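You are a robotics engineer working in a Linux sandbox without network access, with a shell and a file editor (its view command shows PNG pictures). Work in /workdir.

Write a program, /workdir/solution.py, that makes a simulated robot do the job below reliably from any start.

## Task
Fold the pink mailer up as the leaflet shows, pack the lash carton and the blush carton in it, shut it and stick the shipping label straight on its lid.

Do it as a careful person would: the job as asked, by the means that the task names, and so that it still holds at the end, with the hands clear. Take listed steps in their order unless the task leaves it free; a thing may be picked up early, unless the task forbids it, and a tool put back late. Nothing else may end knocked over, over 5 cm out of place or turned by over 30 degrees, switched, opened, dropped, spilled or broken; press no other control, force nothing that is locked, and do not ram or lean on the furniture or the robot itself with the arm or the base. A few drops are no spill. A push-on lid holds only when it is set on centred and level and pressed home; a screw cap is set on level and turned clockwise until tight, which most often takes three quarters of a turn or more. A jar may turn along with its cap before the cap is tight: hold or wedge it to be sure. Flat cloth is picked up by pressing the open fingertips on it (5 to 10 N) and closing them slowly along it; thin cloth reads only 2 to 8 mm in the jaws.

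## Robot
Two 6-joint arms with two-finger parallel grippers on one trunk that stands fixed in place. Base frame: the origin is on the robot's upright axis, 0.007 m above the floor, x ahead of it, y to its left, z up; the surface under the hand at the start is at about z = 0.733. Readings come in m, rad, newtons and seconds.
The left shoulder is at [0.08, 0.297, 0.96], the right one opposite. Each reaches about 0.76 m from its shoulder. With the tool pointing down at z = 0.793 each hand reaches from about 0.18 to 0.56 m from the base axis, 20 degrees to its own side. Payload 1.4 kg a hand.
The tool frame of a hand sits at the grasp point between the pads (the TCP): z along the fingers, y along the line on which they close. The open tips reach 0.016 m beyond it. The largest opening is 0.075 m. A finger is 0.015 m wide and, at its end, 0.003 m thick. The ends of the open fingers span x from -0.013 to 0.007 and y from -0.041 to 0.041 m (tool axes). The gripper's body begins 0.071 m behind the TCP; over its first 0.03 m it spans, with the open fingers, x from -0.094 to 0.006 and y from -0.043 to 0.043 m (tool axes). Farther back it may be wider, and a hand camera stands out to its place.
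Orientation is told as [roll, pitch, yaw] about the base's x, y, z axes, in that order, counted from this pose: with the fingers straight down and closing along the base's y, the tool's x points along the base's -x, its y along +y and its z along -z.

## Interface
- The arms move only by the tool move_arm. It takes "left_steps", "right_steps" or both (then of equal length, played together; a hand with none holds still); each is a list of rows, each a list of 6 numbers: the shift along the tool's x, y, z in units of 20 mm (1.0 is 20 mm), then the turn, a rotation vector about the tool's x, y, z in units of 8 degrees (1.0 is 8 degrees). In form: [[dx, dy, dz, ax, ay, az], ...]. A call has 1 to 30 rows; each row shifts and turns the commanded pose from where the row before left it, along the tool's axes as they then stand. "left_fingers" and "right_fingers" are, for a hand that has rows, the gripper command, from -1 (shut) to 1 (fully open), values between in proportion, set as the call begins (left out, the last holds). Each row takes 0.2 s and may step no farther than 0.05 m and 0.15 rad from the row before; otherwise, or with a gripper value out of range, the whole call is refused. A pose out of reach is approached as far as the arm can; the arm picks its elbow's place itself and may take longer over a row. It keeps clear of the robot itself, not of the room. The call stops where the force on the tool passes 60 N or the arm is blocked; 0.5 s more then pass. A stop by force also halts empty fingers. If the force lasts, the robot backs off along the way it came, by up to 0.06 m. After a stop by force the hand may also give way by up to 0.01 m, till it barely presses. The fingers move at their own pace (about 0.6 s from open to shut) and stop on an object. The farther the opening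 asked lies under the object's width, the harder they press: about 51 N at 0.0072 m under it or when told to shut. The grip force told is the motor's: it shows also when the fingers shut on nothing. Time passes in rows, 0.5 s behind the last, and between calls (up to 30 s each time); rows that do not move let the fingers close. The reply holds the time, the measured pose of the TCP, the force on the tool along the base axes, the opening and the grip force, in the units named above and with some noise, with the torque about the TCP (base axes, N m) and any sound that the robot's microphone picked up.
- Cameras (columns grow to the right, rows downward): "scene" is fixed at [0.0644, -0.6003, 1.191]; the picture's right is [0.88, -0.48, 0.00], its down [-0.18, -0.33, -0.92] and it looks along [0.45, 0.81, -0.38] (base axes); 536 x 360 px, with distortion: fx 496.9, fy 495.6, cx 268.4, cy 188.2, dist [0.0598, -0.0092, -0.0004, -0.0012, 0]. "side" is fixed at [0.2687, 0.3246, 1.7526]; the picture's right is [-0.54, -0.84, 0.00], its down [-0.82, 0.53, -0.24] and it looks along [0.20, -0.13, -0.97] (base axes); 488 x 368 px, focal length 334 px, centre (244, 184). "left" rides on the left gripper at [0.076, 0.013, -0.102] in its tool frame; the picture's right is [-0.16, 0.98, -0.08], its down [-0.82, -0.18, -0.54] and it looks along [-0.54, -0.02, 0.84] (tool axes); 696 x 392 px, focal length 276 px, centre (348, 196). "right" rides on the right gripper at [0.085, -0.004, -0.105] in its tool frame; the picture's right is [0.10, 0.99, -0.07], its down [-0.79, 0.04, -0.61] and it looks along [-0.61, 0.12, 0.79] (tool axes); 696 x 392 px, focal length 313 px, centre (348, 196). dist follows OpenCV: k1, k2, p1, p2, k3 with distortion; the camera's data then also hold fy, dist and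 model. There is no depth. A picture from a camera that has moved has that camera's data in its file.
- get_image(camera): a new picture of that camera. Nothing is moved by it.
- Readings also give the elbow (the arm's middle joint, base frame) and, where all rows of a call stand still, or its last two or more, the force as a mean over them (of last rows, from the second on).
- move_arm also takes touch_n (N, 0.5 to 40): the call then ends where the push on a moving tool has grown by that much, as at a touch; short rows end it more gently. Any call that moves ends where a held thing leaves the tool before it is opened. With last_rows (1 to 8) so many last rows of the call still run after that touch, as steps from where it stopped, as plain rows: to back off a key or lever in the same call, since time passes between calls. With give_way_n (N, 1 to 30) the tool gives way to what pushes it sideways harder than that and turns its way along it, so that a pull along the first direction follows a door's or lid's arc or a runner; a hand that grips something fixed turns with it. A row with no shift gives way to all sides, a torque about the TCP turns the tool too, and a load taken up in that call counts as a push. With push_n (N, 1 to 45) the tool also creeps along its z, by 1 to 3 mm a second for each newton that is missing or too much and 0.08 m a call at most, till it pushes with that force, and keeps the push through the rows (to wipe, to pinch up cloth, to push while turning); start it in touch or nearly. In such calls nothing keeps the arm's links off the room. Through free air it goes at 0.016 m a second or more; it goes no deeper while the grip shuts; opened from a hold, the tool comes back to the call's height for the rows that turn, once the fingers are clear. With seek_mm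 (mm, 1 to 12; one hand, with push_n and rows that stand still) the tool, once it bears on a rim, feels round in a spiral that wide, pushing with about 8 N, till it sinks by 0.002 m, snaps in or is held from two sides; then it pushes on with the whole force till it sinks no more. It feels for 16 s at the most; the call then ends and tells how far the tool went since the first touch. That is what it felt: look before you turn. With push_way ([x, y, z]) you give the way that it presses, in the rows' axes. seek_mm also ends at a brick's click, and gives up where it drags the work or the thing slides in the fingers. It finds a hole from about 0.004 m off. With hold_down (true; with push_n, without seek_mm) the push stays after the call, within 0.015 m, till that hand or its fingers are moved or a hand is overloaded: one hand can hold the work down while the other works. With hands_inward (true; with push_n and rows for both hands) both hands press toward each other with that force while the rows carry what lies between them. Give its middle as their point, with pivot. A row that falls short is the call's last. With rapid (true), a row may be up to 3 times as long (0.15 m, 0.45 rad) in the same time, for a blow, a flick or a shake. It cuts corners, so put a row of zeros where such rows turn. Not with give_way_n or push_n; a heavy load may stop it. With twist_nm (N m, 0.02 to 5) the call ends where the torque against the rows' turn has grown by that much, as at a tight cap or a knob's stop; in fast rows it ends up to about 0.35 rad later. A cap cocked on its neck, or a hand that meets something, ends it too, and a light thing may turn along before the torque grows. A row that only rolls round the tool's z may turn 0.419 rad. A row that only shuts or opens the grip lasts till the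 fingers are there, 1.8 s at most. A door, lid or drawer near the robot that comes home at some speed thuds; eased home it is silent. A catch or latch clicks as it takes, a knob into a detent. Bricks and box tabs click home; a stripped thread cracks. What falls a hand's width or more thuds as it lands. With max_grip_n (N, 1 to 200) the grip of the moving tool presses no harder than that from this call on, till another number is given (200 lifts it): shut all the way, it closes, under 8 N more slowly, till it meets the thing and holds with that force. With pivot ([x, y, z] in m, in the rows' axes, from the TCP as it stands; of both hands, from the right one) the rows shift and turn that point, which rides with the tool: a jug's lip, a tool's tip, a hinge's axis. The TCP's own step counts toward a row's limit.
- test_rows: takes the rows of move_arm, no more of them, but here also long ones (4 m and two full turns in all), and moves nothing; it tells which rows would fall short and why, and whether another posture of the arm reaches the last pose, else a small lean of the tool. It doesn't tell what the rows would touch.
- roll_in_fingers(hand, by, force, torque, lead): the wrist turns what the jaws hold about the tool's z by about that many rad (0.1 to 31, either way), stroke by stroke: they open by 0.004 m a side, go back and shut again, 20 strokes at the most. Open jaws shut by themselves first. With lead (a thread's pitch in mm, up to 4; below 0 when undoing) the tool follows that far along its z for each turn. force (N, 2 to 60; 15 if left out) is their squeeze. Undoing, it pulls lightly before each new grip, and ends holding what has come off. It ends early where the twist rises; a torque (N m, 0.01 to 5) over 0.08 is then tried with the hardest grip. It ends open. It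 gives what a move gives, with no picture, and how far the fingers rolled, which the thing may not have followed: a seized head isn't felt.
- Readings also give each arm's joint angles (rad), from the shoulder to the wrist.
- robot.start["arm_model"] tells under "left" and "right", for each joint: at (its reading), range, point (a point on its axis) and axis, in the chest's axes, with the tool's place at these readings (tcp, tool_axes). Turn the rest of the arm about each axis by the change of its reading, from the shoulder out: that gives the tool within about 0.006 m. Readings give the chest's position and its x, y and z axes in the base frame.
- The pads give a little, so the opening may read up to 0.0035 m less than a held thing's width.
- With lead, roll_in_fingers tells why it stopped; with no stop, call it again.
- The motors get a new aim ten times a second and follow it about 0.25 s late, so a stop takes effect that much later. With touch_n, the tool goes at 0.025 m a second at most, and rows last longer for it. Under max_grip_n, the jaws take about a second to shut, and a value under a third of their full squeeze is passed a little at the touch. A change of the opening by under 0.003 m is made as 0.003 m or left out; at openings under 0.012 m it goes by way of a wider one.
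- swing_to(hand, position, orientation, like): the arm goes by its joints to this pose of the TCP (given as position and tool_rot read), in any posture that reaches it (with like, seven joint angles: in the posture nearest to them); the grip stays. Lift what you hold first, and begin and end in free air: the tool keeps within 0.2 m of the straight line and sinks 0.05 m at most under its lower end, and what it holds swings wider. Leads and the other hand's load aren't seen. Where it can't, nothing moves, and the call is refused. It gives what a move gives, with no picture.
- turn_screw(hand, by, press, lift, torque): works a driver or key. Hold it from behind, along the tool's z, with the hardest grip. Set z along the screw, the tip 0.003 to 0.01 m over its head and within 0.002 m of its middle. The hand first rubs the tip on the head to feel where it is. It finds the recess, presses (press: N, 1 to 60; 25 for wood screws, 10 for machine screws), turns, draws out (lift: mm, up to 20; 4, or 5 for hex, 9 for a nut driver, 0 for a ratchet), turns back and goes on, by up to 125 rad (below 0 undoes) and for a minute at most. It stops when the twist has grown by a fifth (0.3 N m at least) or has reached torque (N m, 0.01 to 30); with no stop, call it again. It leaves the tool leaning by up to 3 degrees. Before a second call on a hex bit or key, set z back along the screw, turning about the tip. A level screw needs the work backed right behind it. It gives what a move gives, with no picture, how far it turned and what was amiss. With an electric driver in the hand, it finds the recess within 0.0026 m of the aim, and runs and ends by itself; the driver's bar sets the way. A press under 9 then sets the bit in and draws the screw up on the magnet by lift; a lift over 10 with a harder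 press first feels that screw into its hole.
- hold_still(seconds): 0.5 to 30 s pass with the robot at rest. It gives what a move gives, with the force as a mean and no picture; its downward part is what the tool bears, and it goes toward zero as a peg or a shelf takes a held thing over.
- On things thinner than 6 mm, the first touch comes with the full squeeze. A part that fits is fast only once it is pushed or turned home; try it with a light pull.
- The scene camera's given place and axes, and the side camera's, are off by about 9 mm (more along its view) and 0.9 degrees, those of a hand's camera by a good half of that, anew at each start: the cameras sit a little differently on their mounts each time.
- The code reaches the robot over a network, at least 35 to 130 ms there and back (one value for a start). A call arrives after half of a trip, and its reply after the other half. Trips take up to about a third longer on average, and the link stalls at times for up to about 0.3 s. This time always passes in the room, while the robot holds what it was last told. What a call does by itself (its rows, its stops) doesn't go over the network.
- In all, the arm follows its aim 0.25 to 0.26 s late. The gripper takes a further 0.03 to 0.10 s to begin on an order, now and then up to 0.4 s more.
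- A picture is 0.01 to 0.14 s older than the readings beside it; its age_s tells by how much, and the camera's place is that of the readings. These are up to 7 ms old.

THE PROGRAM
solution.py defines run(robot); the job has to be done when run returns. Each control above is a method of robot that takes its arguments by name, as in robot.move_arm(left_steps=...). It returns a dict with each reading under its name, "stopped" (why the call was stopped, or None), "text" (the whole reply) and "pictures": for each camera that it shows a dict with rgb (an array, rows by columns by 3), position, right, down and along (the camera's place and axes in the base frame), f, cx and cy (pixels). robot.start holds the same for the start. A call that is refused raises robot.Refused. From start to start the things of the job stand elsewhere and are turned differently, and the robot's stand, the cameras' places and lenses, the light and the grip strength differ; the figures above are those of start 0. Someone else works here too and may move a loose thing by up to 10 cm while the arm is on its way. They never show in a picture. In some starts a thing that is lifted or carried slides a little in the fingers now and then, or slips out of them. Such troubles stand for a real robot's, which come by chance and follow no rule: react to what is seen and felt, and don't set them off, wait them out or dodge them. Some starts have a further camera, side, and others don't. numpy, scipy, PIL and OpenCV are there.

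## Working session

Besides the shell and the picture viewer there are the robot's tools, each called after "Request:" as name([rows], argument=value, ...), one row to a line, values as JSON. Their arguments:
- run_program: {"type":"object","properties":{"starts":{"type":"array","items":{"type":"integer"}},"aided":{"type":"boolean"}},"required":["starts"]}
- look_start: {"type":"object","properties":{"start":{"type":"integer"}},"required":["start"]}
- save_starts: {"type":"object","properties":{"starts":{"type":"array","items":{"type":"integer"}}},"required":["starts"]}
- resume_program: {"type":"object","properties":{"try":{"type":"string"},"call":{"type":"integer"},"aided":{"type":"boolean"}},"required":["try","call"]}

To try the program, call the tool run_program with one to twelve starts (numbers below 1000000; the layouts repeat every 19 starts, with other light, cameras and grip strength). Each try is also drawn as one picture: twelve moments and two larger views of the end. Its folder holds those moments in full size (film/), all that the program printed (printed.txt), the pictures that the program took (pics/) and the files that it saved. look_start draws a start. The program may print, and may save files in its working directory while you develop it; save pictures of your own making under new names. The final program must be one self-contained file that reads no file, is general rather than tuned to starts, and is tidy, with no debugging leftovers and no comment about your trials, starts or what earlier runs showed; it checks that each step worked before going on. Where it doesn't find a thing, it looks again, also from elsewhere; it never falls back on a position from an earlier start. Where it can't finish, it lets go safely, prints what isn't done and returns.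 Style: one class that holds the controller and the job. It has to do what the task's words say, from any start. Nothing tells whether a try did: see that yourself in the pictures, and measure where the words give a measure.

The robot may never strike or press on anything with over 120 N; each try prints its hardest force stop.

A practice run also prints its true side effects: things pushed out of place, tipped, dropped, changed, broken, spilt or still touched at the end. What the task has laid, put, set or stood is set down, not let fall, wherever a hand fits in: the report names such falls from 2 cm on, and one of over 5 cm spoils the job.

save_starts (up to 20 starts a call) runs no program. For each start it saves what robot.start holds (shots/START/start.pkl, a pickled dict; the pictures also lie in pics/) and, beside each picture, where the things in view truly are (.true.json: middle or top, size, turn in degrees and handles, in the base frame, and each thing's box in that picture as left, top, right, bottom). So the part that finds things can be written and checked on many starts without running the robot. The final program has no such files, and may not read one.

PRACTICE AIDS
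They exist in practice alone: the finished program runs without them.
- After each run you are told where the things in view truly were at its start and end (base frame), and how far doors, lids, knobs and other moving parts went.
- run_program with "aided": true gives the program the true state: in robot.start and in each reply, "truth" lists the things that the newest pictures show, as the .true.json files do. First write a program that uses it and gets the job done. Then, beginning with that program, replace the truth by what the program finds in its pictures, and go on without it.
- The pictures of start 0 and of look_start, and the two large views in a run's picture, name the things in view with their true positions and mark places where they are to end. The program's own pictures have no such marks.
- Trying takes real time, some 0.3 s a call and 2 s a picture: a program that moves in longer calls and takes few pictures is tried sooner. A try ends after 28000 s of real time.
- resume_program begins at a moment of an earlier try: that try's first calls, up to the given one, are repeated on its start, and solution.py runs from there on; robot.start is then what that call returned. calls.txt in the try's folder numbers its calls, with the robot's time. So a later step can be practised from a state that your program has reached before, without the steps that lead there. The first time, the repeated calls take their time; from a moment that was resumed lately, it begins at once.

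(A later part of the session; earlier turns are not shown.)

```bash
cd /workdir && cat > src/f_pack.py <<'E'

    # ---------------------------------------------------------------- the cartons

    def on_carton(self, frame, grasp, up=0, press=0):
        """The path point for the left hand that has a carton in its jaws; grasp tells its lean and place along it."""
        return spot(frame, (grasp[1], 0, 8 + up), aimed(slant(grasp[0], 0), (-1, 0, 0)), (0, 0, -press))

    def choose_grasp(self, name):
        """The carton's frame, turned so that the fingers lean along its x, and the grasp that suits the arm best."""
        frame, size = self.cartons[name]
        other, other_size = self.cartons[OTHER[name]]

        def merit(option):
            turned, (lean, along), short = option
            fingers = np.c_[carry(turned, [(along, side * (size[1] / 2 + 15), 0) for side in (-1, 1)]), [8, 8]]
            return (min(self.ease("left", *(self.on_carton(*option[:2], up) for up in (0, 40))),
                        15 + block_gap(fingers, other, np.r_[other_size / 2, 20])) - abs(lean - 18) / 2 - short)

        options = ((frame @ level_pose(0, 0, 0, yaw * DEG), (lean, 8 - short - 0.55 * (size[0] - size[1])), short)
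                   for yaw in range(0, 360, 180 if name == "lash" else 90)
                   for lean in range(0, 49, 6) for short in (0, 16))
        return max(options, key=merit)[:2]

    def pick_carton(self, name, frame, grasp, above=50, play=24, lift=32):
        """Lifts a carton a little; gives the grasp as it came out, or None if the jaws don't hold it."""
        width = min(75, self.cartons[name][1][1] + play)
        self.go("left", [self.on_carton(frame, grasp, up) for up in (above, 25)], width, speed=200)
        self.settle("left", within=2); status(self, f"over {grasp}", "left")
        self.go("left", [self.on_carton(frame, grasp)], speed=80)
        self.grip_carton(name); status(self, "grip", "left")
        grasp = grasp[0], carry(invert(frame), self.tip("left")[:3, 3])[0]
        if self.holds(name):
            self.way_back["left"] = [self.on_carton(frame, grasp, up) for up in (80, 0)]
            self.go("left", [self.on_carton(frame, grasp, lift)]); status(self, "up", "left")
        if self.holds(name):
            return grasp
        self.way_back.clear()
        self.go("left", [self.goal["left"]] * 3 + [self.on_carton(frame, grasp, above)], width)
        return None

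    def grip_carton(self, name):
        """Narrows the jaws by a millimetre at a time until they press a carton lightly.

        The jaws make no step under 3 mm and squeeze hard on what they meet short of the opening asked.
        So they open by 5 mm and are twice asked to close by a little less than their least step.
        """
        for change in [self.cartons[name][1][1] + 8 - self.opening("left")] + [-2.35, 5, -2.35] * 12:
            self.go("left", [self.goal["left"]] * 2, self.opening("left") + change, squeeze=200)
            if self.reading["left_finger_force"] > 2.5:
                break
        dprint("     g", self.cartons[name][1][1].round(1), self.opening("left"), self.reading["left_finger_force"])

    def holds(self, name):
        """Whether the left jaws have a carton between them."""
        return self.reading["left_finger_force"] > 0.8 and self.opening("left") < self.cartons[name][1][1] + 7

    def set_carton_down(self, name, frame, grasp, way):
        """Carries the held carton along path points and sets it down at a frame; notes where it is lost on the way."""
        size = self.cartons[name][1]
        for point in way:
            self.go("left", [point])
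            if not self.holds(name):
                self.cartons[name] = (pose((*self.tip("left")[:2, 3], self.table)), size)
                self.way_back.clear()
                return
        self.go("left", [self.on_carton(frame, grasp, 11)], speed=40)
        self.settle("left", within=2)
        self.go("left", [self.on_carton(frame, grasp, 0, 1)], speed=40); status(self, "down", "left")
        self.way_back.clear()
        self.cartons[name] = (frame, size)
        self.go("left", [self.on_carton(frame, grasp, up) for up in (0, 0, 0, 85)], self.opening("left") + 10)

    def park_carton(self, name, grasp):
        """Sets the held carton down where it is out of the way and easy to take again."""
        size, here = self.cartons[name][1], self.tip("left")[:3, 3]

        def merit(frame):
            ease = self.ease("left", self.on_carton(frame, grasp), self.on_carton(frame, (18, grasp[1])))
            return min(self.room_for(name, frame, size), ease) - np.linalg.norm(frame[:3, 3] - here) / 100

        frame = max((level_pose(x, y, self.table, np.arctan2(y - 300, x - 60))
                     for x in range(280, 620, 20) for y in range(240, 620, 20)), key=merit)
        self.set_carton_down(name, frame, grasp, [self.on_carton(frame, grasp, 32)])

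    def clear_room(self):
        """Moves the cartons that lie where the blank is going to be."""
        for _ in range(5):
            name = min(CARTONS, key=lambda key: self.room_for(key, *self.cartons[key]))
            if self.room_for(name, *self.cartons[name]) > -12:
                break
            self.find_carton(name)
            grasp = self.pick_carton(name, *self.choose_grasp(name))
            if grasp:
                self.park_carton(name, grasp)

    def slot(self, name):
        """A carton's frame in the tray: the two lie end to end across its middle, clear of the lid's flaps."""
        length = self.cartons[OTHER[name]][1][0]
        return self.box @ pose((length / 2 + 4.5 if name == "lash" else 3.5 - length / 2, 2, CARD))

    def in_tray(self, frame):
        """Whether a frame lies between the tray's walls."""
        return (np.abs(carry(invert(self.box), frame[:3, 3])[:2]) < (85, 50)).all()

    def bring_carton(self, name):
        """Takes a carton from the table to its slot, or first to where it can be taken more steeply."""
        if self.in_tray(self.find_carton(name)[0]):
            return
        grasp = self.pick_carton(name, *self.choose_grasp(name))
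        if grasp and grasp[0] > 24:
            self.park_carton(name, grasp)
        elif grasp:
            way = [self.on_carton(self.box @ pose((x, -10, CARD)), grasp, up) for x, up in ((-220, 40), (-170, 78))]
            way += [self.on_carton(self.slot(name) @ pose((-7, 0, 0)), grasp, up) for up in (78, 11)]
            self.set_carton_down(name, self.slot(name), grasp, way)

    def shift_carton(self, name):
        """Takes a carton that lies askew in the tray to its slot."""
        frame, size = self.cartons[name]
        yaw = yaw_of(self.box) + wrap(yaw_of(frame) - yaw_of(self.box), np.pi if name == "lash" else np.pi / 2)
        grasp = 18, 8 - 0.55 * (size[0] - size[1])
        grasp = self.pick_carton(name, level_pose(*frame[:3, 3], yaw), grasp, above=75, play=16, lift=6)
        if grasp:
            self.set_carton_down(name, self.slot(name), grasp, [])

    def jut(self, name):
        """How far a carton reaches into the way of a wing, the tuck flap or the other carton."""
        frame, size = self.cartons[name]
        play = max(4, 78 - sum(length for _, (length, _) in self.cartons.values()) / 2)
        corners = np.c_[size * list(product((-0.5, 0.5), repeat=2)), np.zeros(4)]
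        x, y, _ = carry(invert(self.slot(name)) @ frame, corners).T
        return max(np.abs(x + 1).max() - size[0] / 2 - play, np.abs(y - 6).max() - 48)

    def look_into_tray(self):
        """Notes where the tray and the cartons in it are."""
        self.go("left", [self.shifted("left", (0, 0, max(0, 95 - self.place_of("left")[2])))], speed=200)
        view, = self.look_from(left=self.near("left", (-42, -54, 132), (0, 0, -1), (-1, -1, 0)))
        before = self.box
        if self.fit_mailer([self.evidence(view)], []) > 0.08 or np.linalg.norm((self.box - before)[:2, 3]) > 25:
            self.box = before
            raise RuntimeError("the tray is not where it was")
        self.go("left", [self.aside("left")], speed=220)
        for name in CARTONS:
            frame = self.carton_in_tray(view, name)
            if frame is not None:
                self.cartons[name] = (frame, self.cartons[name][1]); dprint(name, carry(invert(self.box), frame[:3, 3]), round(wrap(yaw_of(frame) - yaw_of(self.box), np.pi / 2) / DEG), self.cartons[name][1], self.jut(name).round(1))
            elif self.in_tray(self.cartons[name][0]):
                self.find_carton(name)
        cartons(self)
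E
cat > src/g_label.py <<'E'

    # ---------------------------------------------------------------- the label

    def on_label(self, frame, dip, rake, back=0, up=0):
        """The path point at which the right hand has the label's near end between its jaws."""
        tilt = turn(0, -dip * DEG)
        rot = aimed(tilt @ slant(90, 90 + rake), tilt @ slant(90, rake))
        return spot(frame, (rake * abs(rake) / 90, -29.5 - back, up), rot)

    def laying(self, lid, rake, back=0, up=0):
        """The path point at which the right hand lays the label on a frame, as flat as its body lets it."""
        return self.on_label(lid, 18 + rake**2 / 200, rake, back, up)

    def turn_mailer(self, target):
        """Turns the shut mailer left to a pose, with fingers behind its left end and in front of its right end."""
        def beside(*steps):
            return {hand: [self.near(hand, (-70, sign * (62 + gap), z), slant(15, 0), (-1, 0, 0)) for gap, z in steps]
                    for hand, sign in SIDE.items()}

        self.move(fingers=dict.fromkeys(SIDE, 0), speed=200, **beside((18, 140), (18, 45)))
        self.move(speed=60, **beside((0, 45))); status(self, "beside", *SIDE)
        self.box = target
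        self.move(speed=40, **beside((0, 45), (0, 45))); status(self, "turned", *SIDE)
        self.move(**beside((16, 45), (16, 120)))
        self.locate(SIDE)

    def label_approach(self, dip, rake):
        """How wide the jaws open to take the label, and the path points that bring them down before its end."""
        width = 26 + 1.2 * (dip - 25)
        back = 31 - width / 2 * np.sin(dip * DEG)
        return width, [self.on_label(self.label, dip, rake, back, up) for up in (75, 40, 0)]

    def label_grasp(self, box):
        """The best way to bring the label to a mailer at a pose: its merit, the label's frame there, dip and rake."""
        def rated(yaw, dip, rake):
            lid = box @ level_pose(0, 0, LID_TOP, yaw)
            ease = self.ease("right", *self.label_approach(dip, rake)[1], self.laying(lid, rake, 22, 4), feeder=False)
            return min(ease, 12) - (dip + abs(rake)) / 6, lid, dip, rake

        options = product((0, np.pi), range(25, 51, 5), range(-39, 40, 13))
        return max((rated(*option) for option in options), key=lambda way: way[0])

    def take_label(self):
        """Pinches the label's free end and peels it off the feeder; gives its frame on the lid and the grasp's rake."""
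        self.find_label()
        turned = level_pose(*self.box[:3, 3], -57 * DEG)
        if self.label_grasp(turned)[0] > self.label_grasp(self.box)[0] + 8:
            self.turn_mailer(turned)
            self.find_label()
        _, lid, dip, rake = self.label_grasp(self.box)
        point = partial(self.on_label, self.label, dip, rake)
        width, path = self.label_approach(dip, rake)
        self.go("right", path, width, speed=200)
        self.settle("right"); status(self, f"before {dip} {rake} {_:.0f}", "right")
        self.go("right", [point()], speed=60)
        self.settle("right", within=2)
        self.grip("right"); status(self, "grip", "right")
        self.way_back["right"] = [point(10, 70), point()]
        self.go("right", [point(10, 70)], speed=60)
        return lid, rake

    def line_label_up(self, lid, rake):
        """Looks at the held label over the lid; gives the frame to aim at, which allows for how it sits in the jaws."""
        self.go("right", [self.laying(lid, rake, 0, 70), self.laying(lid, rake, -2, 40)], speed=120)
        self.go("left", [self.near("left", (x, 20, 165), slant(8, 0), (-1, 0, 0)) for x in (-200, -28)], 75, speed=200)
        self.settle("right"); status(self, "above", "right")
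        usual = self.tip("right") @ invert(self.on_label(BASE, -6, rake)[0])
        held = self.trace_label([self.look("left")], usual)
        require(held is not None, "the label was not seen in the jaws")
        slip = invert(held) @ usual; dprint('slip', slip[:2, 3], yaw_of(slip) / DEG); cartons(self)
        if np.linalg.norm(carry(slip, LABEL) - LABEL, axis=1).max() > 5:
            lid = lid @ slip
            self.go("right", [self.laying(lid, rake, -2, 40)])
            self.settle("right")
        return lid

    def lay_label(self, lid, rake):
        """Lays the held label on the lid, pins it with the left hand while the right lets go, and dabs it down."""
        point, top = partial(self.laying, lid, rake), partial(self.on_top, "left")
        pin = partial(top, 0, 15 * np.sign(lid[0, 1]))
        self.way_back.clear()
        self.move(fingers={"left": 0}, speed=50, left=[self.goal["left"]],
                  right=[point(-2, 26), point(1, 14), point(3, 4)]); status(self, "down", "right")
        self.go("left", [pin(15), pin(0), pin(0, 8), pin(0, 8)], speed=100); status(self, "press", "left", "right")
        self.go("right", [point(3, 8)] * 3 + [point(24, 9)], 14, speed=40); status(self, "out", "right")
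        self.go("right", [(pose((0, -aside, 0)) @ point(24, up)[0], SLACK)
                          for aside, up in ((40, 30), (110, 80), (230, 90))]); status(self, "away", "right")
        dabs = [top(x, y, up, press) for x, y in ((0, -10), (-14, -30), (20, -30), (20, 30), (-14, 30))
                for up, press in ((12, 0), (0, 0), (0, 6), (0, 6), (0, 0), (12, 0))]
        self.go("left", [pin(0), pin(12)] + dabs, speed=100); status(self, "dabbed", "left")

    def label_on_lid(self):
        """Whether the left camera sees the label lying straight in the middle of the lid."""
        views = self.look_from(left=self.on_top("left", 25, 0, 70))
        label = self.trace_label(views, self.box @ pose((0, 0, LID_TOP)), hidden=-np.inf); cartons(self); dprint('on lid', label is not None and ((invert(self.box) @ label)[:2, 3], wrap(yaw_of(label) - yaw_of(self.box)) / DEG))
        self.go("left", [self.stand_by("left")], speed=220)
        return label is not None and abs(wrap(yaw_of(label) - yaw_of(self.box))) < 8 * DEG
E
cat > src/h_job.py <<'E'

    # ---------------------------------------------------------------- the job, stage by stage

    def survey(self):
        """Calibrates on the blank, finds the table and the things on it, and plans where to work."""
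        self.look_round(self.calibrate())
        self.find_label()
        self.plan_places(); dprint({k: v[:2, 3].round().tolist() for k, v in self.places.items()}, self.corner[:2, 3])

    def lay_out(self):
        """Moves the cartons out of the way and slides the blank to where both hands reach it."""
        self.clear_room()
        self.locate(SIDE)
        self.bring_blank()

    def raise_walls(self):
        """Creases the front and back walls so that they stay up."""
        angles = self.angles
        if max(angles["front"], angles["back"]) < 12:
            self.bring_blank()
            self.bend_back_wall(self.places["walls"])
            self.locate(["left"], {"back": 22, "left back ear": 22})
            require(angles["back"] >= 12, "the back wall stayed flat")
        if angles["front"] < 20:
            self.raise_front_wall()
        else:
            self.take_front_wall("right", partial(self.on_front_wall, "right", max(40, angles["front"])))
        self.crease_front_wall()
        self.take_wing()
        self.crease_back_wall()
        self.leave_front_wall("right")
        self.locate(SIDE, {"front": 61, "back": 90, "lid": -32,
                           "left back ear": -41, "right back ear": -41, "left front ear": 16})
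        require(angles["front"] > 40 and angles["back"] > 70, "a wall sprang back too far")

    def build_side(self, hand):
        """Folds a side's ears in, raises its outer wall, rolls the inner wall over them and locks it."""
        angles, outer, inner = self.angles, hand + " outer", hand + " inner"
        self.hold_front_wall(OTHER[hand], self.places[hand])
        self.locate([hand])
        if angles[outer] < 75:
            self.clicked = False
            for berth, wall in product((0, 4, 8), ("back", "front")):
                if angles[f"{hand} {wall} ear"] < 68:
                    self.fold_ear(hand, wall, berth)
                    self.locate([hand], {f"{hand} {wall} ear": 85})
            require(min(angles[hand + " back ear"], angles[hand + " front ear"]) >= 62, "an ear sprang back too far")
            if angles[outer] < 28:
                if not self.rolled:
                    self.straighten_back_wall(hand)
                self.lift_side(hand)
                self.locate([hand], {outer: 44, inner: 0})
                require(angles[outer] >= 28, "the outer wall stayed down")
            self.roll_side(hand)
            self.lock_side(hand)
        for tries in range(3):
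            self.locate([hand], {outer: 90, inner: 86})
            require(angles[outer] >= 75, "the inner wall did not lock")
            self.press_ridge(hand)
            if self.clicked:
                break
            require(tries < 2, "the tabs did not click home")
            self.lock_side(hand, from_above=True)
        self.leave_front_wall(OTHER[hand])
        self.locate(SIDE, {outer: 90, inner: 90})
        require(angles[outer] >= 75, "the side came open again")
        loose = set(self.loose_creases()) | {hand + " top"}
        self.rolled.add(hand)
        angles.update(dict.fromkeys(loose - set(self.loose_creases()), 90))

    def pack(self):
        """Lays both cartons in the tray where the lid's flaps pass them."""
        self.go("right", [self.near("right", (-260, -80, 150), slant(20, 25), slant(90, -120))])
        shifts = dict.fromkeys(CARTONS, 0)
        for _ in range(12):
            self.look_into_tray()
            name = next((name for name in CARTONS if self.jut(name) > 1 + 1.5 * shifts[name]), None)
            if name is None:
                return self.locate(SIDE)
            if self.in_tray(self.cartons[name][0]):
                self.shift_carton(name)
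                shifts[name] += 1
            else:
                self.bring_carton(name)
        raise RuntimeError("a carton is not in its place in the tray")

    def bend_flaps(self, hand):
        """Folds the lid's wing on a hand's side; the right hand then creases the tuck flap too."""
        angles, wing = self.angles, hand + " wing"
        self.hold_front_wall(OTHER[hand], self.places["lid"] if hand == "left" else None)
        self.locate([hand])
        if angles[wing] < 40:
            self.turn_wing(hand)
        for least, jaws in ((83, 14), (82, 12), (80, 0)):
            if angles[wing] < least:
                self.fold_wing(hand, jaws)
                self.locate([hand], {wing: 85})
        require(angles[wing] >= 80, "the wing sprang back too far")
        if hand == "right":
            self.fold_tuck(hand)
        self.leave_front_wall(OTHER[hand])
        self.locate(SIDE, {"lid": 0, "tuck": 44} if hand == "right" else ())
        require(hand == "left" or angles["tuck"] > 25, "the tuck flap sprang back too far")

    def shut(self):
        """Lowers the lid, tucks its flap in behind the front wall and presses it home."""
        if self.angles["lid"] < 30:
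            self.lower_lid()
            self.locate(SIDE, {"lid": 43, "tuck": self.angles["tuck"]})
        if self.angles["lid"] < 66:
            self.hook_tuck()
            self.tuck_in()
            self.locate(SIDE, {"lid": 88, "tuck": 90})
            require(self.angles["lid"] >= 66, "the tuck flap did not stay in")
        self.press_lid()
        self.angles["tuck"] = 90
        self.locate(SIDE, {"lid": 90})
        require(self.angles["lid"] > 87.5, "the lid is not home")

    def stick_label(self):
        """Takes the label off its feeder and sticks it on the middle of the lid."""
        if not self.label_on_lid():
            lid, rake = self.take_label()
            self.lay_label(self.line_label_up(lid, rake), rake)
            require(self.label_on_lid(), "the label does not lie straight on the lid")

    def back_off(self):
        """Puts back what a hand carries, lets go of the mailer and takes both hands clear."""
        for hand in sorted(SIDE, key=lambda name: -self.load[name][0, 2]):
            with suppress(RuntimeError, self.robot.Refused):
                if hand in self.way_back:
                    self.go(hand, self.rise(hand, 90) + self.way_back.pop(hand), speed=100)
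            with suppress(RuntimeError, self.robot.Refused):
                here = self.tip(hand)
                self.go(hand, [(here, SLACK)] * 3, min(75, self.opening(hand) + 30))
                self.go(hand, [(here @ pose((0, 0, -45)), SLACK)])
            with suppress(RuntimeError, self.robot.Refused):
                self.go(hand, self.rise(hand))
            with suppress(RuntimeError, self.robot.Refused):
                self.go(hand, [self.stand_by(hand)])

    def stages(self):
        """The job's stages in their order, by name."""
        return {"finding the things": self.survey,
                "laying the blank out": self.lay_out,
                "raising the front and back walls": self.raise_walls,
                "folding the right side": partial(self.build_side, "right"),
                "folding the left side": partial(self.build_side, "left"),
                "packing the cartons": self.pack,
                "folding the left wing": partial(self.bend_flaps, "left"),
                "folding the right wing and the tuck flap": partial(self.bend_flaps, "right"),
                "shutting the lid": self.shut,
                "sticking the label on": self.stick_label}

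    def attempt(self, name, stage):
        """Does a stage and tells whether it worked; after a trouble it backs off, looks anew and tries again."""
        for tries in range(4):
            try:
                if tries and self.places:
                    self.locate(SIDE, self.angles)
                stage()
                return True
            except (RuntimeError, self.robot.Refused) as trouble:
                print(f"Trouble while {name}: {trouble}."); troubled(self)
                self.back_off()
        return False

    def work(self):
        """Does the whole job and prints how it ended."""
        stages = self.stages()
        for index, (name, stage) in enumerate(stages.items()):
            if not self.attempt(name, stage):
                print("Not done: " + ", ".join(list(stages)[index:]) + ".")
                return
        print("The mailer is folded, packed, shut and labelled.")
E
cat > src/z_run.py <<'E'


def run(robot):
    """Does the job with a robot."""
    MailerJob(robot).work()
E
python3 - <<'E'
from ed import sub
sub('a_head','OTHER = {"left": "right", "right": "left"}','OTHER = {"left": "right", "right": "left", "lash": "blush", "blush": "lash"}')
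sub('d_plan','self.cartons["blush" if name == "lash" else "lash"]','self.cartons[OTHER[name]]')
E
./build.sh; awk 'length>120{print NR": "$0}' solution.py; export PYTHONHASHSEED=1; ls -d runs/133*{307,348,350,353,357,332} | xargs -P2 -n1 python3 reg.py 2>&1 | grep -v "^The mailer"
```

```text
1336:         """Runs the shut fingers along the table against a flat ear's cut edge and bends it up, so that it stays ajar."""
DIFF call 542: move_arm ['right_steps'] vs move_arm ['left_steps', 'right_steps']
runs/133_start332 542 of 583 vs base 542 542 differ 0 []
runs/133_start307 592 of 592 vs base 592 592 differ 0 []
DIFF call 603: move_arm ['right_steps'] vs move_arm ['right_steps', 'left_steps', 'left_fingers']
runs/133_start348 603 of 611 vs base 603 611 differ 2 [602, 603]
DIFF call 568: move_arm ['right_steps'] vs move_arm ['right_steps', 'left_steps', 'left_fingers']
runs/133_start350 568 of 576 vs base 568 576 differ 4 [565, 566, 567, 568]
runs/133_start357 568 of 568 vs base 568 568 differ 0 []
DIFF call 546: move_arm ['right_steps'] vs move_arm ['right_steps', 'left_steps', 'left_fingers']
runs/133_start353 546 of 554 vs base 546 554 differ 2 [545, 546]
```

```bash
cd /workdir && python3 - <<'E'
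from ed import sub
sub('e_fold','''"""Runs the shut fingers along the table against a flat ear's cut edge and bends it up, so that it stays ajar."""''','''"""Runs the shut fingers along the table against a flat ear's edge and bends it up, so that it stays ajar."""''')
E
for d in runs/133* runs/125*; do grep -q ^slip $d/out.txt && echo "${d:5} $(grep -o 'before [0-9]* -\?[0-9]* ' $d/out.txt|tail -1) $(grep ^slip $d/out.txt | tail -1 | cut -c1-24) held:$(grep -A1 ^slip $d/out.txt | tail -1| sed 's/.*shipping//') end:$(grep "lash .*blush .*shipping" $d/out.txt | tail -1 | sed 's/.*shipping//') $(grep '^on lid' $d/out.txt | tail -1 | sed 's/array//; s/np.float64//' | cut -c1-30) $(grep '\] above' $d/out.txt | tail -1 | grep -o ' r\[[^]]*\]') $(grep '\] above' $d/out.txt | tail -1 | grep -o 'box\[[^]]*\] -\?[0-9]*')"; done | tr -s ' '
```

```text
133_start307 before 25 -13 slip [-4.4 0.7] -0.1464 held: [ 4. -1. 89.] 0 26 end: [ 5. -2. 63.] 0 2 on lid (([ 7., -1.]), (-1.2269 r[ 1 0 -1] 
133_start310 before 50 -39 slip [ 1.8 -3.1] -0.4258 held: [-5. 6. 84.] 3 28 end: [-5. 3. 63.] 2 2 on lid (([-0.3, -2.7]), (0.509 r[0 1 0] 
133_start311 before 35 0 slip [-1.3 -2.7] -0.5107 held: [-2. 3. 87.] 1 24 end: [-1. 2. 63.] 1 2 on lid (([1.5, 1.3]), (0.19433 r[-1 0 0] 
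133_start332 before 25 0 slip [-3.1 1.5] -0.8567 held: [ 1. -2. 87.] 1 25 end: [ 3. -1. 64.] 1 2 on lid (([ 7.1, -1.4]), (-0.09 r[ 0 -1 -2] 
133_start343 before 35 0 slip [-1.3 -3.7] -0.8392 held: [-2. 4. 87.] 0 24 end: [-1. 6. 64.] 1 2 on lid (([3.6, 2.7]), (0.70212 r[0 0 1] 
133_start347 before 40 -13 slip [-5.6 -8.6] -1.6896 held: [ 1. 8. 83.] 2 26 end: [ 2. 5. 64.] 1 2 on lid (([5.6, 4.2]), (-0.6427 r[ 0 0 -3] 
133_start348 before 50 -39 slip [ 0.5 -5.2] -0.1314 held: [-5. 6. 84.] 2 28 end: [-5. 3. 63.] 2 2 on lid (([ 0.8, -1.8]), (0.122 r[0 0 0] 
133_start350 before 25 -26 slip [-6.4 -6.1] 3.49412 held: [ 5. 4. 82.] 0 24 end: [ 2. 4. 63.] 0 2 on lid (([6.5, 2.9]), (-3.2121 r[ 0 0 -2] 
133_start353 before 25 0 slip [-3.8 -9. ] -0.9071 held: [ 1. 9. 89.] 1 24 end: [ 1. 6. 64.] 0 2 on lid (([3.8, 7.6]), (-1.1924 r[1 1 1] 
133_start357 before 25 -13 slip [-2.7 2. ] -0.2434 held: [ 2. -1. 88.] 0 26 end: [ 2. 2. 64.] 0 2 on lid (([8. , 0.5]), (-1.5612 r[2 1 1] 
133_start358 before 25 0 slip [-4.6 3.4] -0.1967 held: [ 2. -3. 90.] 0 24 end: [ 8. -2. 63.] 0 2 on lid (([10.7, -1.4]), (-0.78 r[-1 0 1] 
133_start359 before 25 -13 slip [-6.6 1.3] 0.06058 held: [ 3. -2. 89.] -1 26 end: [ 5. -4. 63.] 0 2 on lid (([ 9.3, -4.7]), (-2.14 r[-1 1 0] 
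125_start308 before 25 -15 slip [-1.3 -3. ] -0.4282 held: [ 0. 2. 84.] 1 25 end: [ 1. 2. 64.] 0 2 on lid (([5.9, 0.9]), (-1.8760 r[0 0 0] 
125_start321 before 25 0 slip [-3.6 -0.3] -0.3403 held: [ 1. 1. 88.] 1 24 end: [ 5. 1. 63.] 0 2 on lid (([8.6, 0.9]), (0.28361 r[0 1 0] 
125_start323 before 35 0 slip [ 1.2 -3. ] -1.7031 held: [-3. 3. 88.] 2 25 end: [-1. 4. 64.] 2 2 on lid (([1.9, 4.6]), (-0.5344 r[0 0 0] box[-0 -0 0] 0
125_start324 before 25 -30 slip [-2.3 2.6] -0.2589 held: [ 2. -1. 84.] 0 25 end: [-0. -6. 63.] -1 2 on lid (([ 4.8, -8.3]), (-0.94 r[0 0 0] 
125_start328 before 40 -15 slip [-4.4 -7.7] -1.9756 held: [-0. 8. 84.] 2 25 end: [-3. -2. 63.] -1 2 on lid (([ 1.2, -1.7]), (-2.67 r[ 0 0 -1] 
125_start336 before 25 0 slip [ 0.2 -4.8] -0.3929 held: [-0. 4. 86.] 1 25 end: [ 3. -1. 64.] 0 2 on lid (([6. , 0.1]), (0.37154 r[0 1 0] 
125_start338 before 30 0 slip [-2.9 -0.4] -0.2152 held: [ 0. -1. 86.] 0 25 end: [ 0. -1. 64.] -1 2 on lid (([ 7.2, -0.8]), (-1.56 r[ 0 0 -2] box[ 0 -0 0] -0
125_start341 before 30 -15 slip [-1.1 0.4] -0.7497 held: [ 1. -0. 87.] 1 25 end: [ 3. -2. 63.] 1 2 on lid (([ 5.1, -2.8]), (-1.98 r[ 1 0 -2] 
```

```bash
cd /workdir && cat > t90.py <<'E'
import pickle,glob,sys,re,numpy as np
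for d in sorted(glob.glob('runs/133*')+glob.glob('runs/125*')):
    try: L=pickle.load(open(d+'/log.pkl','rb'))
    except Exception: continue
    T={}
    for _,_,r,_ in L[:40]: T.update({t['name']:t for t in r.get('truth') or []})
    a,b=(np.array(T[n+' carton']['size'][:2])*1e3 for n in('lash','blush'))
    t=open(d+'/out.txt').read(); t=t[t.find(' lside'):t.find(' packed')]
    P=re.findall(r'lash \[ *(-?\d+)\. +(-?\d+)\. +(-?\d+)\.\] \S+ (\d+) +blush \[ *(-?\d+)\. +(-?\d+)\. +(-?\d+)\.\] \S+ (\d+)',t)
    M=re.findall(r'(?m)^(lash|blush) \[ *(\S+) .*\[ *([\d.]+) +([\d.]+) *\]',t)
    if len(P)<2: continue
    P=np.array(P,int); ml=[m for m in M if m[0]=='lash']; mb=[m for m in M if m[0]=='blush']
    print(d[5:],'true',a.round(),b.round(),'meas',ml[-1][2],mb[-1][2],'lash x',P[-2,0],'seen',ml[-2][1],'->',P[-1,0],'blush',P[-1,4],'gap',round(P[-1,0]-a[0]/2-P[-1,4]-b[0]/2,1),'ends',round(P[-1,4]-b[0]/2),round(P[-1,0]+a[0]/2),'tilt',P[-1,3],P[-1,7])
E
python3 t90.py
```

```text
125_start308 true [98. 46.] [55. 55.] meas 93.1 55.8 lash x 31 seen 30.5 -> 31 blush -47 gap 1.5 ends -74 80 tilt 0 0
125_start310 true [101.  48.] [51. 51.] meas 97.3 50. lash x 24 seen 24. -> 31 blush -46 gap 1.0 ends -72 82 tilt 0 0
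125_start311 true [103.  49.] [48. 48.] meas 100.9 50. lash x 21 seen 23. -> 22 blush -54 gap 0.5 ends -78 74 tilt 0 21
125_start321 true [95. 45.] [48. 48.] meas 92.6 48.1 lash x 23 seen 24.5 -> 25 blush -48 gap 1.5 ends -72 72 tilt 0 0
125_start323 true [92. 44.] [56. 56.] meas 90.6 56.2 lash x 28 seen 28. -> 33 blush -42 gap 1.0 ends -70 79 tilt 0 0
125_start324 true [93. 44.] [55. 55.] meas 92.4 54.5 lash x 25 seen 27.5 -> 26 blush -49 gap 1.0 ends -76 72 tilt 0 0
125_start328 true [102.  48.] [50. 50.] meas 100.4 51.9 lash x 27 seen 26. -> 27 blush -51 gap 2.0 ends -76 78 tilt 0 0
125_start336 true [100.  47.] [52. 52.] meas 100.2 53.2 lash x 26 seen 26.5 -> 29 blush -48 gap 1.0 ends -74 79 tilt 0 0
125_start338 true [89. 42.] [53. 53.] meas 90.4 54.6 lash x 25 seen 27.5 -> 25 blush -47 gap 1.0 ends -74 70 tilt 0 0
125_start341 true [91. 43.] [49. 49.] meas 90. 50. lash x 23 seen 23.5 -> 25 blush -46 gap 1.0 ends -70 70 tilt 0 0
133_start307 true [96. 45.] [51. 51.] meas 93.5 52.8 lash x 23 seen 25. -> 24 blush -47 gap -2.5 ends -72 72 tilt 0 21
133_start310 true [101.  48.] [51. 51.] meas 97.2 49.8 lash x 37 seen 37. -> 29 blush -49 gap 2.0 ends -74 80 tilt 0 0
133_start311 true [103.  49.] [48. 48.] meas 100.8 50.1 lash x 29 seen 29.5 -> 28 blush -50 gap 2.5 ends -74 80 tilt 0 0
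133_start332 true [101.  48.] [50. 50.] meas 101.6 51.6 lash x 23 seen 24.5 -> 27 blush -50 gap 1.5 ends -75 78 tilt 0 0
133_start343 true [93. 44.] [55. 55.] meas 89.2 55. lash x 24 seen 26.5 -> 30 blush -44 gap 0.0 ends -72 76 tilt 0 0
133_start347 true [102.  48.] [50. 50.] meas 100.3 51.1 lash x 32 seen 30.5 -> 32 blush -52 gap 8.0 ends -77 83 tilt 0 0
133_start348 true [101.  48.] [51. 51.] meas 96.4 49.9 lash x 25 seen 25. -> 27 blush -45 gap -4.0 ends -70 78 tilt 0 21
133_start350 true [91. 43.] [49. 49.] meas 86.6 50.9 lash x 26 seen 28.9 -> 26 blush -46 gap 2.0 ends -70 72 tilt 0 0
133_start353 true [100.  47.] [53. 53.] meas 95.8 52.9 lash x 28 seen 28.5 -> 31 blush -47 gap 1.5 ends -74 81 tilt 0 0
133_start357 true [89. 42.] [53. 53.] meas 90. 54.7 lash x 25 seen 26.5 -> 26 blush -45 gap 0.0 ends -72 70 tilt 0 0
133_start358 true [93. 44.] [53. 53.] meas 92.4 53.9 lash x 30 seen 32. -> 30 blush -44 gap 1.0 ends -70 76 tilt 0 0
133_start359 true [95. 45.] [48. 48.] meas 93.6 49.2 lash x 24 seen 25. -> 28 blush -45 gap 1.5 ends -69 76 tilt 0 0
```

```bash
cd /workdir && for d in runs/125* runs/133*; do grep -q packed $d/out.txt && echo -n "${d:14} $(awk '/ lside/,/ packed/' $d/out.txt | grep '\] down' | tail -1 | grep -o ' l\[[^]]*\]'); "; done | tr -s ' '
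```

```text
308 l[-2 -1 -2]; 310 l[2 3 8]; 311 l[2 1 7]; 321 l[-1 0 2]; 323 l[ 1 -2 -2]; 324 l[0 1 6]; 328 l[-2 0 -2]; 336 l[ 1 -1 3]; 338 l[-1 0 5]; 341 l[-1 -1 -2]; 307 l[-1 1 5]; 310 l[-1 1 5]; 311 l[-2 1 -2]; 332 l[-3 0 -2]; 343 l[0 1 2]; 347 l[-2 -3 -2]; 348 l[0 1 5]; 350 l[ 0 -3 0]; 353 l[ 0 -1 -1]; 357 l[0 0 0]; 358 l[0 0 1]; 359 l[ 2 -1 4]; 
```

```bash
cd /workdir && python3 - <<'E'
from ed import sub
sub('f_pack','''    def in_tray(self, frame):''','''    def entry(self, name):
        """The frame over which a carton comes down: left of its slot, the blush carton between wall and lash carton."""
        if name == "lash":
            return self.slot(name) @ pose((-7, 0, 0))
        frame, (length, _) = self.cartons["lash"]
        end = carry(invert(self.box), frame[:3, 3])[0] - length / 2
        return self.box @ pose(((end - 91) / 2, 2, CARD))

    def in_tray(self, frame):''')
sub('f_pack','self.on_carton(self.slot(name) @ pose((-7, 0, 0)), grasp, up)','self.on_carton(self.entry(name), grasp, up)')
sub('g_label','''        if np.linalg.norm(carry(slip, LABEL) - LABEL, axis=1).max() > 5:
            lid = lid @ slip
            self.go("right", [self.laying(lid, rake, -2, 40)])
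            self.settle("right")
        return lid
''','''        lid = lid @ (slip if abs(yaw_of(slip)) > 4 * DEG else pose(slip[:3, 3]))
        self.go("right", [self.laying(lid, rake, -2, 40)])
        self.settle("right")
        return lid
''')
E
./build.sh; awk 'length>120{print NR": "$0}' solution.py; python3 - <<'E'
import ast,re,builtins
s=open('/workdir/solution.py').read(); t=ast.parse(s)
defs=[n.name for n in ast.walk(t) if isinstance(n,ast.FunctionDef)]
print('unused',[d for d in defs if len(re.findall(r'\b'+d+r'\b',s))<2])
names={n.id for n in ast.walk(t) if isinstance(n,ast.Name) and isinstance(n.ctx,ast.Load)}
st={n.id for n in ast.walk(t) if isinstance(n,ast.Name) and isinstance(n.ctx,ast.Store)}|set(defs)|{a.arg for n in ast.walk(t) if isinstance(n,ast.arguments) for a in n.args+n.kwonlyargs+[x for x in (n.vararg,n.kwarg) if x]}
print('undefined',names-st-set(dir(builtins)))
print('stored only',{n.id for n in ast.walk(t) if isinstance(n,ast.Name) and isinstance(n.ctx,ast.Store)}-names)
at={n.attr for n in ast.walk(t) if isinstance(n,ast.Attribute) and isinstance(n.value,ast.Name) and n.value.id=='self' and isinstance(n.ctx,ast.Load)}
sa={n.attr for n in ast.walk(t) if isinstance(n,ast.Attribute) and isinstance(n.value,ast.Name) and n.value.id=='self' and isinstance(n.ctx,ast.Store)}
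print('attrs',at-sa-set(defs))
E
```

```text
unused ['__init__']
undefined {'MailerJob', 'cache', 'cv2', 'np', 'partial', 'product', 'ndimage', 'Rotation', 'minimize', 'least_squares', 'suppress', 're'}
stored only {'_'}
attrs set()
```

Request:
run_program(starts=[1007,1008,1009,1010,1011,1012,1016,1017,1019,1020,1021,1025])

```text
start 1007: the program ran to its end; ended at 879 s after 593 calls; force stops 0; side effects: none; picture: runs/134_start1007/film.png
truly, at the start (base frame, m): pink mailer middle [0.448, 0.125, 0.734], turned -116.0 degrees; lash carton middle [0.499, 0.513, 0.742], turned -24.0 degrees; pink mailer inside top [0.452, 0.124, 0.736], turned -116.0 degrees; blush carton middle [0.406, 0.391, 0.741], turned -83.0 degrees; shipping label middle [0.472, -0.224, 0.808], turned -63.0 degrees; pink mailer right front ear middle [0.317, 0.057, 0.734], turned to -0.0 degrees (shut 90.0, open 0.0); pink mailer right wall top middle [0.375, -0.022, 0.734], turned to 0.0 degrees (shut 90.0, open 0.0); pink mailer right inner wall middle [0.36, -0.053, 0.734], turned to 0.0 degrees (shut 90.0, open 0.0); pink mailer right outer wall middle [0.39, 0.009, 0.734], turned to -0.0 degrees (shut 90.0, open 0.0); pink mailer front wall middle [0.37, 0.164, 0.734], turned to 0.0 degrees (shut 90.0, open 0.0); pink mailer left front ear middle [0.424, 0.271, 0.734], turned to -0.0 degrees (shut 90.0, open 0.0); pink mailer right back ear middle [0.472, -0.021, 0.734], turned to 0.0 degrees (shut 90.0, open 0.0); pink mailer left outer wall middle [0.506, 0.242, 0.734], turned to -0.0 degrees (shut 90.0, open 0.0); pink mailer left wall top middle [0.521, 0.273, 0.734], turned to 0.0 degrees (shut 90.0, open 0.0); pink mailer left inner wall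 middle [0.537, 0.304, 0.734], turned to 0.0 degrees (shut 90.0, open 0.0); pink mailer back wall middle [0.527, 0.086, 0.734], turned to -0.0 degrees (shut 90.0, open 0.0)
truly, at the end (base frame, m): pink mailer middle [0.427, 0.258, 0.734], turned -89.0 degrees; lash carton middle [0.425, 0.215, 0.745], turned -88.0 degrees; blush carton middle [0.408, 0.301, 0.744], turned 2.0 degrees; shipping label middle [0.472, -0.224, 0.808], turned -63.0 degrees; pink mailer left wall top middle [0.425, 0.353, 0.798], turned to 86.6 degrees (shut 90.0, open 0.0); pink mailer left lid wing middle [0.423, 0.344, 0.785], turned to 91.8 degrees (shut 90.0, open 0.0); pink mailer left outer wall middle [0.424, 0.357, 0.766], turned to 89.6 degrees (shut 90.0, open 0.0); pink mailer lid middle [0.43, 0.258, 0.808], turned to 79.1 degrees (shut 90.0, open 0.0); pink mailer tuck flap middle [0.375, 0.257, 0.79], turned to 97.9 degrees (shut 90.0, open 0.0); pink mailer right wall top middle [0.429, 0.163, 0.798], turned to 88.4 degrees (shut 90.0, open 0.0); pink mailer right lid wing middle [0.427, 0.171, 0.785], turned to 88.8 degrees (shut 90.0, open 0.0); pink mailer front wall middle [0.37, 0.257, 0.766], turned to 89.0 degrees (shut 90.0, open 0.0); pink mailer right outer wall middle [0.429, 0.16, 0.766], turned to 89.6 degrees (shut 90.0, open 0.0); pink mailer back wall middle [0.484, 0.26, 0.766], turned to 89.8 degrees (shut 90.0, open 0.0); label feeder middle [0.508, -0.206, 0.77], turned -63.0 degrees; mailer leaflet middle [0.832, 0.035, 0.866], turned -93.0 degrees
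truly, parts that move: pink mailer right front ear turns from 90 (shut) to 0 (open) degrees: -0 at the start, -2.9 to 168 on the way, 89.5 at the end; pink mailer right wall top turns from 90 (shut) to 0 (open) degrees: 0 at the start, 0 to 98.6 on the way, 88.4 at the end; pink mailer right inner wall turns from 90 (shut) to 0 (open) degrees: 0 at the start, 0 to 107.4 on the way, 91 at the end; pink mailer right outer wall turns from 90 (shut) to 0 (open) degrees: -0 at the start, -1.3 to 90.4 on the way, 89.6 at the end; pink mailer front wall turns from 90 (shut) to 0 (open) degrees: 0 at the start, 0 to 120 on the way, 89 at the end; pink mailer left front ear turns from 90 (shut) to 0 (open) degrees: -0 at the start, -0 to 161.7 on the way, 89.5 at the end; pink mailer right back ear turns from 90 (shut) to 0 (open) degrees: 0 at the start, -43.6 to 171 on the way, 89.5 at the end; pink mailer left outer wall turns from 90 (shut) to 0 (open) degrees: -0 at the start, -8.7 to 90.4 on the way, 89.6 at the end
Trouble while shutting the lid: the tuck flap did not stay in.
Trouble while shutting the lid: the lid did not go down.
Trouble while shutting the lid: the lid did not go down.
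Trouble while shutting the lid: the lid did not go down.
Not done: shutting the lid, sticking the label on.

start 1008: the program ran to its end; ended at 859 s after 598 calls; force stops 0; side effects: none; picture: runs/134_start1008/film.png
truly, at the start (base frame, m): pink mailer middle [0.48, -0.071, 0.751], turned 98.0 degrees; lash carton middle [0.362, 0.16, 0.759], turned -79.0 degrees; pink mailer inside top [0.476, -0.072, 0.753], turned 98.0 degrees; blush carton middle [0.524, 0.339, 0.758], turned 86.0 degrees; shipping label middle [0.455, -0.429, 0.825], turned -96.0 degrees; pink mailer lid middle [0.307, -0.094, 0.751], turned to -0.0 degrees (shut 90.0, open 0.0); pink mailer left lid wing middle [0.321, -0.204, 0.751], turned to 0.0 degrees (shut 90.0, open 0.0); pink mailer tuck flap middle [0.225, -0.105, 0.751], turned to -0.0 degrees (shut 90.0, open 0.0); pink mailer back wall middle [0.393, -0.083, 0.751], turned to -0.0 degrees (shut 90.0, open 0.0); pink mailer left back ear middle [0.41, -0.202, 0.751], turned to 0.0 degrees (shut 90.0, open 0.0); pink mailer right lid wing middle [0.292, 0.015, 0.751], turned to 0.0 degrees (shut 90.0, open 0.0); pink mailer right back ear middle [0.378, 0.036, 0.751], turned to 0.0 degrees (shut 90.0, open 0.0); pink mailer left outer wall middle [0.497, -0.2, 0.751], turned to -0.0 degrees (shut 90.0, open 0.0); pink mailer left wall top middle [0.502, -0.235, 0.751], turned to 0.0 degrees (shut 90.0, open 0.0); pink mailer left inner wall middle [0.507, -0.268, 0.751], turned to 0.0 degrees (shut 90.0, open 0.0); pink mailer right outer wall middle [0.463, 0.058, 0.751], turned to -0.0 degrees (shut 90.0, open 0.0)
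truly, at the end (base frame, m): shipping label middle [0.391, 0.054, 0.814], turned -70.0 degrees; pink mailer left wall top middle [0.355, 0.143, 0.814], turned to 85.8 degrees (shut 90.0, open 0.0); pink mailer left outer wall middle [0.354, 0.146, 0.783], turned to 89.6 degrees (shut 90.0, open 0.0); pink mailer left inner wall middle [0.357, 0.139, 0.784], turned to 93.5 degrees (shut 90.0, open 0.0); pink mailer right wall top middle [0.421, -0.036, 0.814], turned to 87.2 degrees (shut 90.0, open 0.0); pink mailer right outer wall middle [0.422, -0.039, 0.783], turned to 89.6 degrees (shut 90.0, open 0.0); pink mailer right lid wing middle [0.419, -0.028, 0.789], turned to 89.1 degrees (shut 90.0, open 0.0); pink mailer right inner wall middle [0.419, -0.032, 0.783], turned to 92.2 degrees (shut 90.0, open 0.0); pink mailer lid middle [0.388, 0.054, 0.812], turned to 91.3 degrees (shut 90.0, open 0.0); pink mailer back wall middle [0.44, 0.073, 0.783], turned to 91.1 degrees (shut 90.0, open 0.0); pink mailer front wall middle [0.334, 0.034, 0.782], turned to 89.3 degrees (shut 90.0, open 0.0); pink mailer tuck flap middle [0.337, 0.035, 0.781], turned to 88.3 degrees (shut 90.0, open 0.0); label feeder middle [0.495, -0.433, 0.787], turned -96.0 degrees
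truly, parts that move: pink mailer lid turns from 90 (shut) to 0 (open) degrees: -0 at the start, -69.1 to 91.5 on the way, 91.3 at the end; pink mailer left lid wing turns from 90 (shut) to 0 (open) degrees: 0 at the start, 0 to 167.7 on the way, 90.4 at the end; pink mailer tuck flap turns from 90 (shut) to 0 (open) degrees: -0 at the start, -0 to 120.5 on the way, 88.3 at the end; pink mailer back wall turns from 90 (shut) to 0 (open) degrees: -0 at the start, -0.2 to 162.1 on the way, 91.1 at the end; pink mailer left back ear turns from 90 (shut) to 0 (open) degrees: 0 at the start, -77.8 to 172 on the way, 89.5 at the end; pink mailer right lid wing turns from 90 (shut) to 0 (open) degrees: 0 at the start, -0.1 to 159.9 on the way, 89.1 at the end; pink mailer right back ear turns from 90 (shut) to 0 (open) degrees: 0 at the start, -44.4 to 170.5 on the way, 89.5 at the end; pink mailer left outer wall turns from 90 (shut) to 0 (open) degrees: -0 at the start, -12.6 to 90.4 on the way, 89.6 at the end
The mailer is folded, packed, shut and labelled.

start 1009: the program ran to its end; ended at 809 s after 560 calls; force stops 0; side effects: none; picture: runs/134_start1009/film.png
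truly, at the start (base frame, m): pink mailer middle [0.403, 0.031, 0.736], turned -145.0 degrees; lash carton middle [0.534, 0.415, 0.743], turned 149.0 degrees; pink mailer inside top [0.405, 0.028, 0.737], turned -145.0 degrees; blush carton middle [0.425, 0.345, 0.744], turned 123.0 degrees; shipping label middle [0.435, -0.27, 0.81], turned -135.0 degrees; label feeder middle [0.463, -0.299, 0.772], turned -135.0 degrees; pink mailer front wall middle [0.352, 0.103, 0.736], turned to 0.0 degrees (shut 90.0, open 0.0); pink mailer left front ear middle [0.451, 0.171, 0.736], turned to -0.0 degrees (shut 90.0, open 0.0); pink mailer right front ear middle [0.255, 0.033, 0.736], turned to -0.0 degrees (shut 90.0, open 0.0); pink mailer right lid wing middle [0.413, -0.176, 0.736], turned to 0.0 degrees (shut 90.0, open 0.0); pink mailer left outer wall middle [0.509, 0.106, 0.736], turned to -0.0 degrees (shut 90.0, open 0.0); pink mailer left wall top middle [0.538, 0.126, 0.736], turned to 0.0 degrees (shut 90.0, open 0.0); pink mailer left inner wall middle [0.566, 0.145, 0.736], turned to 0.0 degrees (shut 90.0, open 0.0); pink mailer right outer wall middle [0.296, -0.044, 0.736], turned to -0.0 degrees (shut 90.0, open 0.0); pink mailer tuck flap middle [0.551, -0.18, 0.736], turned to -0.0 degrees (shut 90.0, open 0.0); pink mailer right back ear middle [0.355, -0.109, 0.736], turned to 0.0 degrees (shut 90.0, open 0.0)
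truly, at the end (base frame, m): shipping label middle [0.433, 0.025, 0.798], turned -88.0 degrees; pink mailer left wall top middle [0.431, 0.12, 0.799], turned to 86.7 degrees (shut 90.0, open 0.0); pink mailer left outer wall middle [0.431, 0.123, 0.768], turned to 89.6 degrees (shut 90.0, open 0.0); pink mailer left inner wall middle [0.431, 0.116, 0.768], turned to 92.7 degrees (shut 90.0, open 0.0); pink mailer right wall top middle [0.435, -0.071, 0.799], turned to 86.0 degrees (shut 90.0, open 0.0); label feeder middle [0.463, -0.298, 0.772], turned -135.0 degrees; pink mailer right outer wall middle [0.435, -0.074, 0.768], turned to 89.6 degrees (shut 90.0, open 0.0); pink mailer right inner wall middle [0.435, -0.067, 0.769], turned to 93.4 degrees (shut 90.0, open 0.0); pink mailer right lid wing middle [0.436, -0.062, 0.773], turned to 90.2 degrees (shut 90.0, open 0.0); pink mailer lid middle [0.434, 0.024, 0.797], turned to 91.5 degrees (shut 90.0, open 0.0); pink mailer tuck flap middle [0.379, 0.023, 0.766], turned to 88.1 degrees (shut 90.0, open 0.0); pink mailer front wall middle [0.376, 0.023, 0.767], turned to 89.3 degrees (shut 90.0, open 0.0); pink mailer back wall middle [0.489, 0.026, 0.768], turned to 90.9 degrees (shut 90.0, open 0.0)
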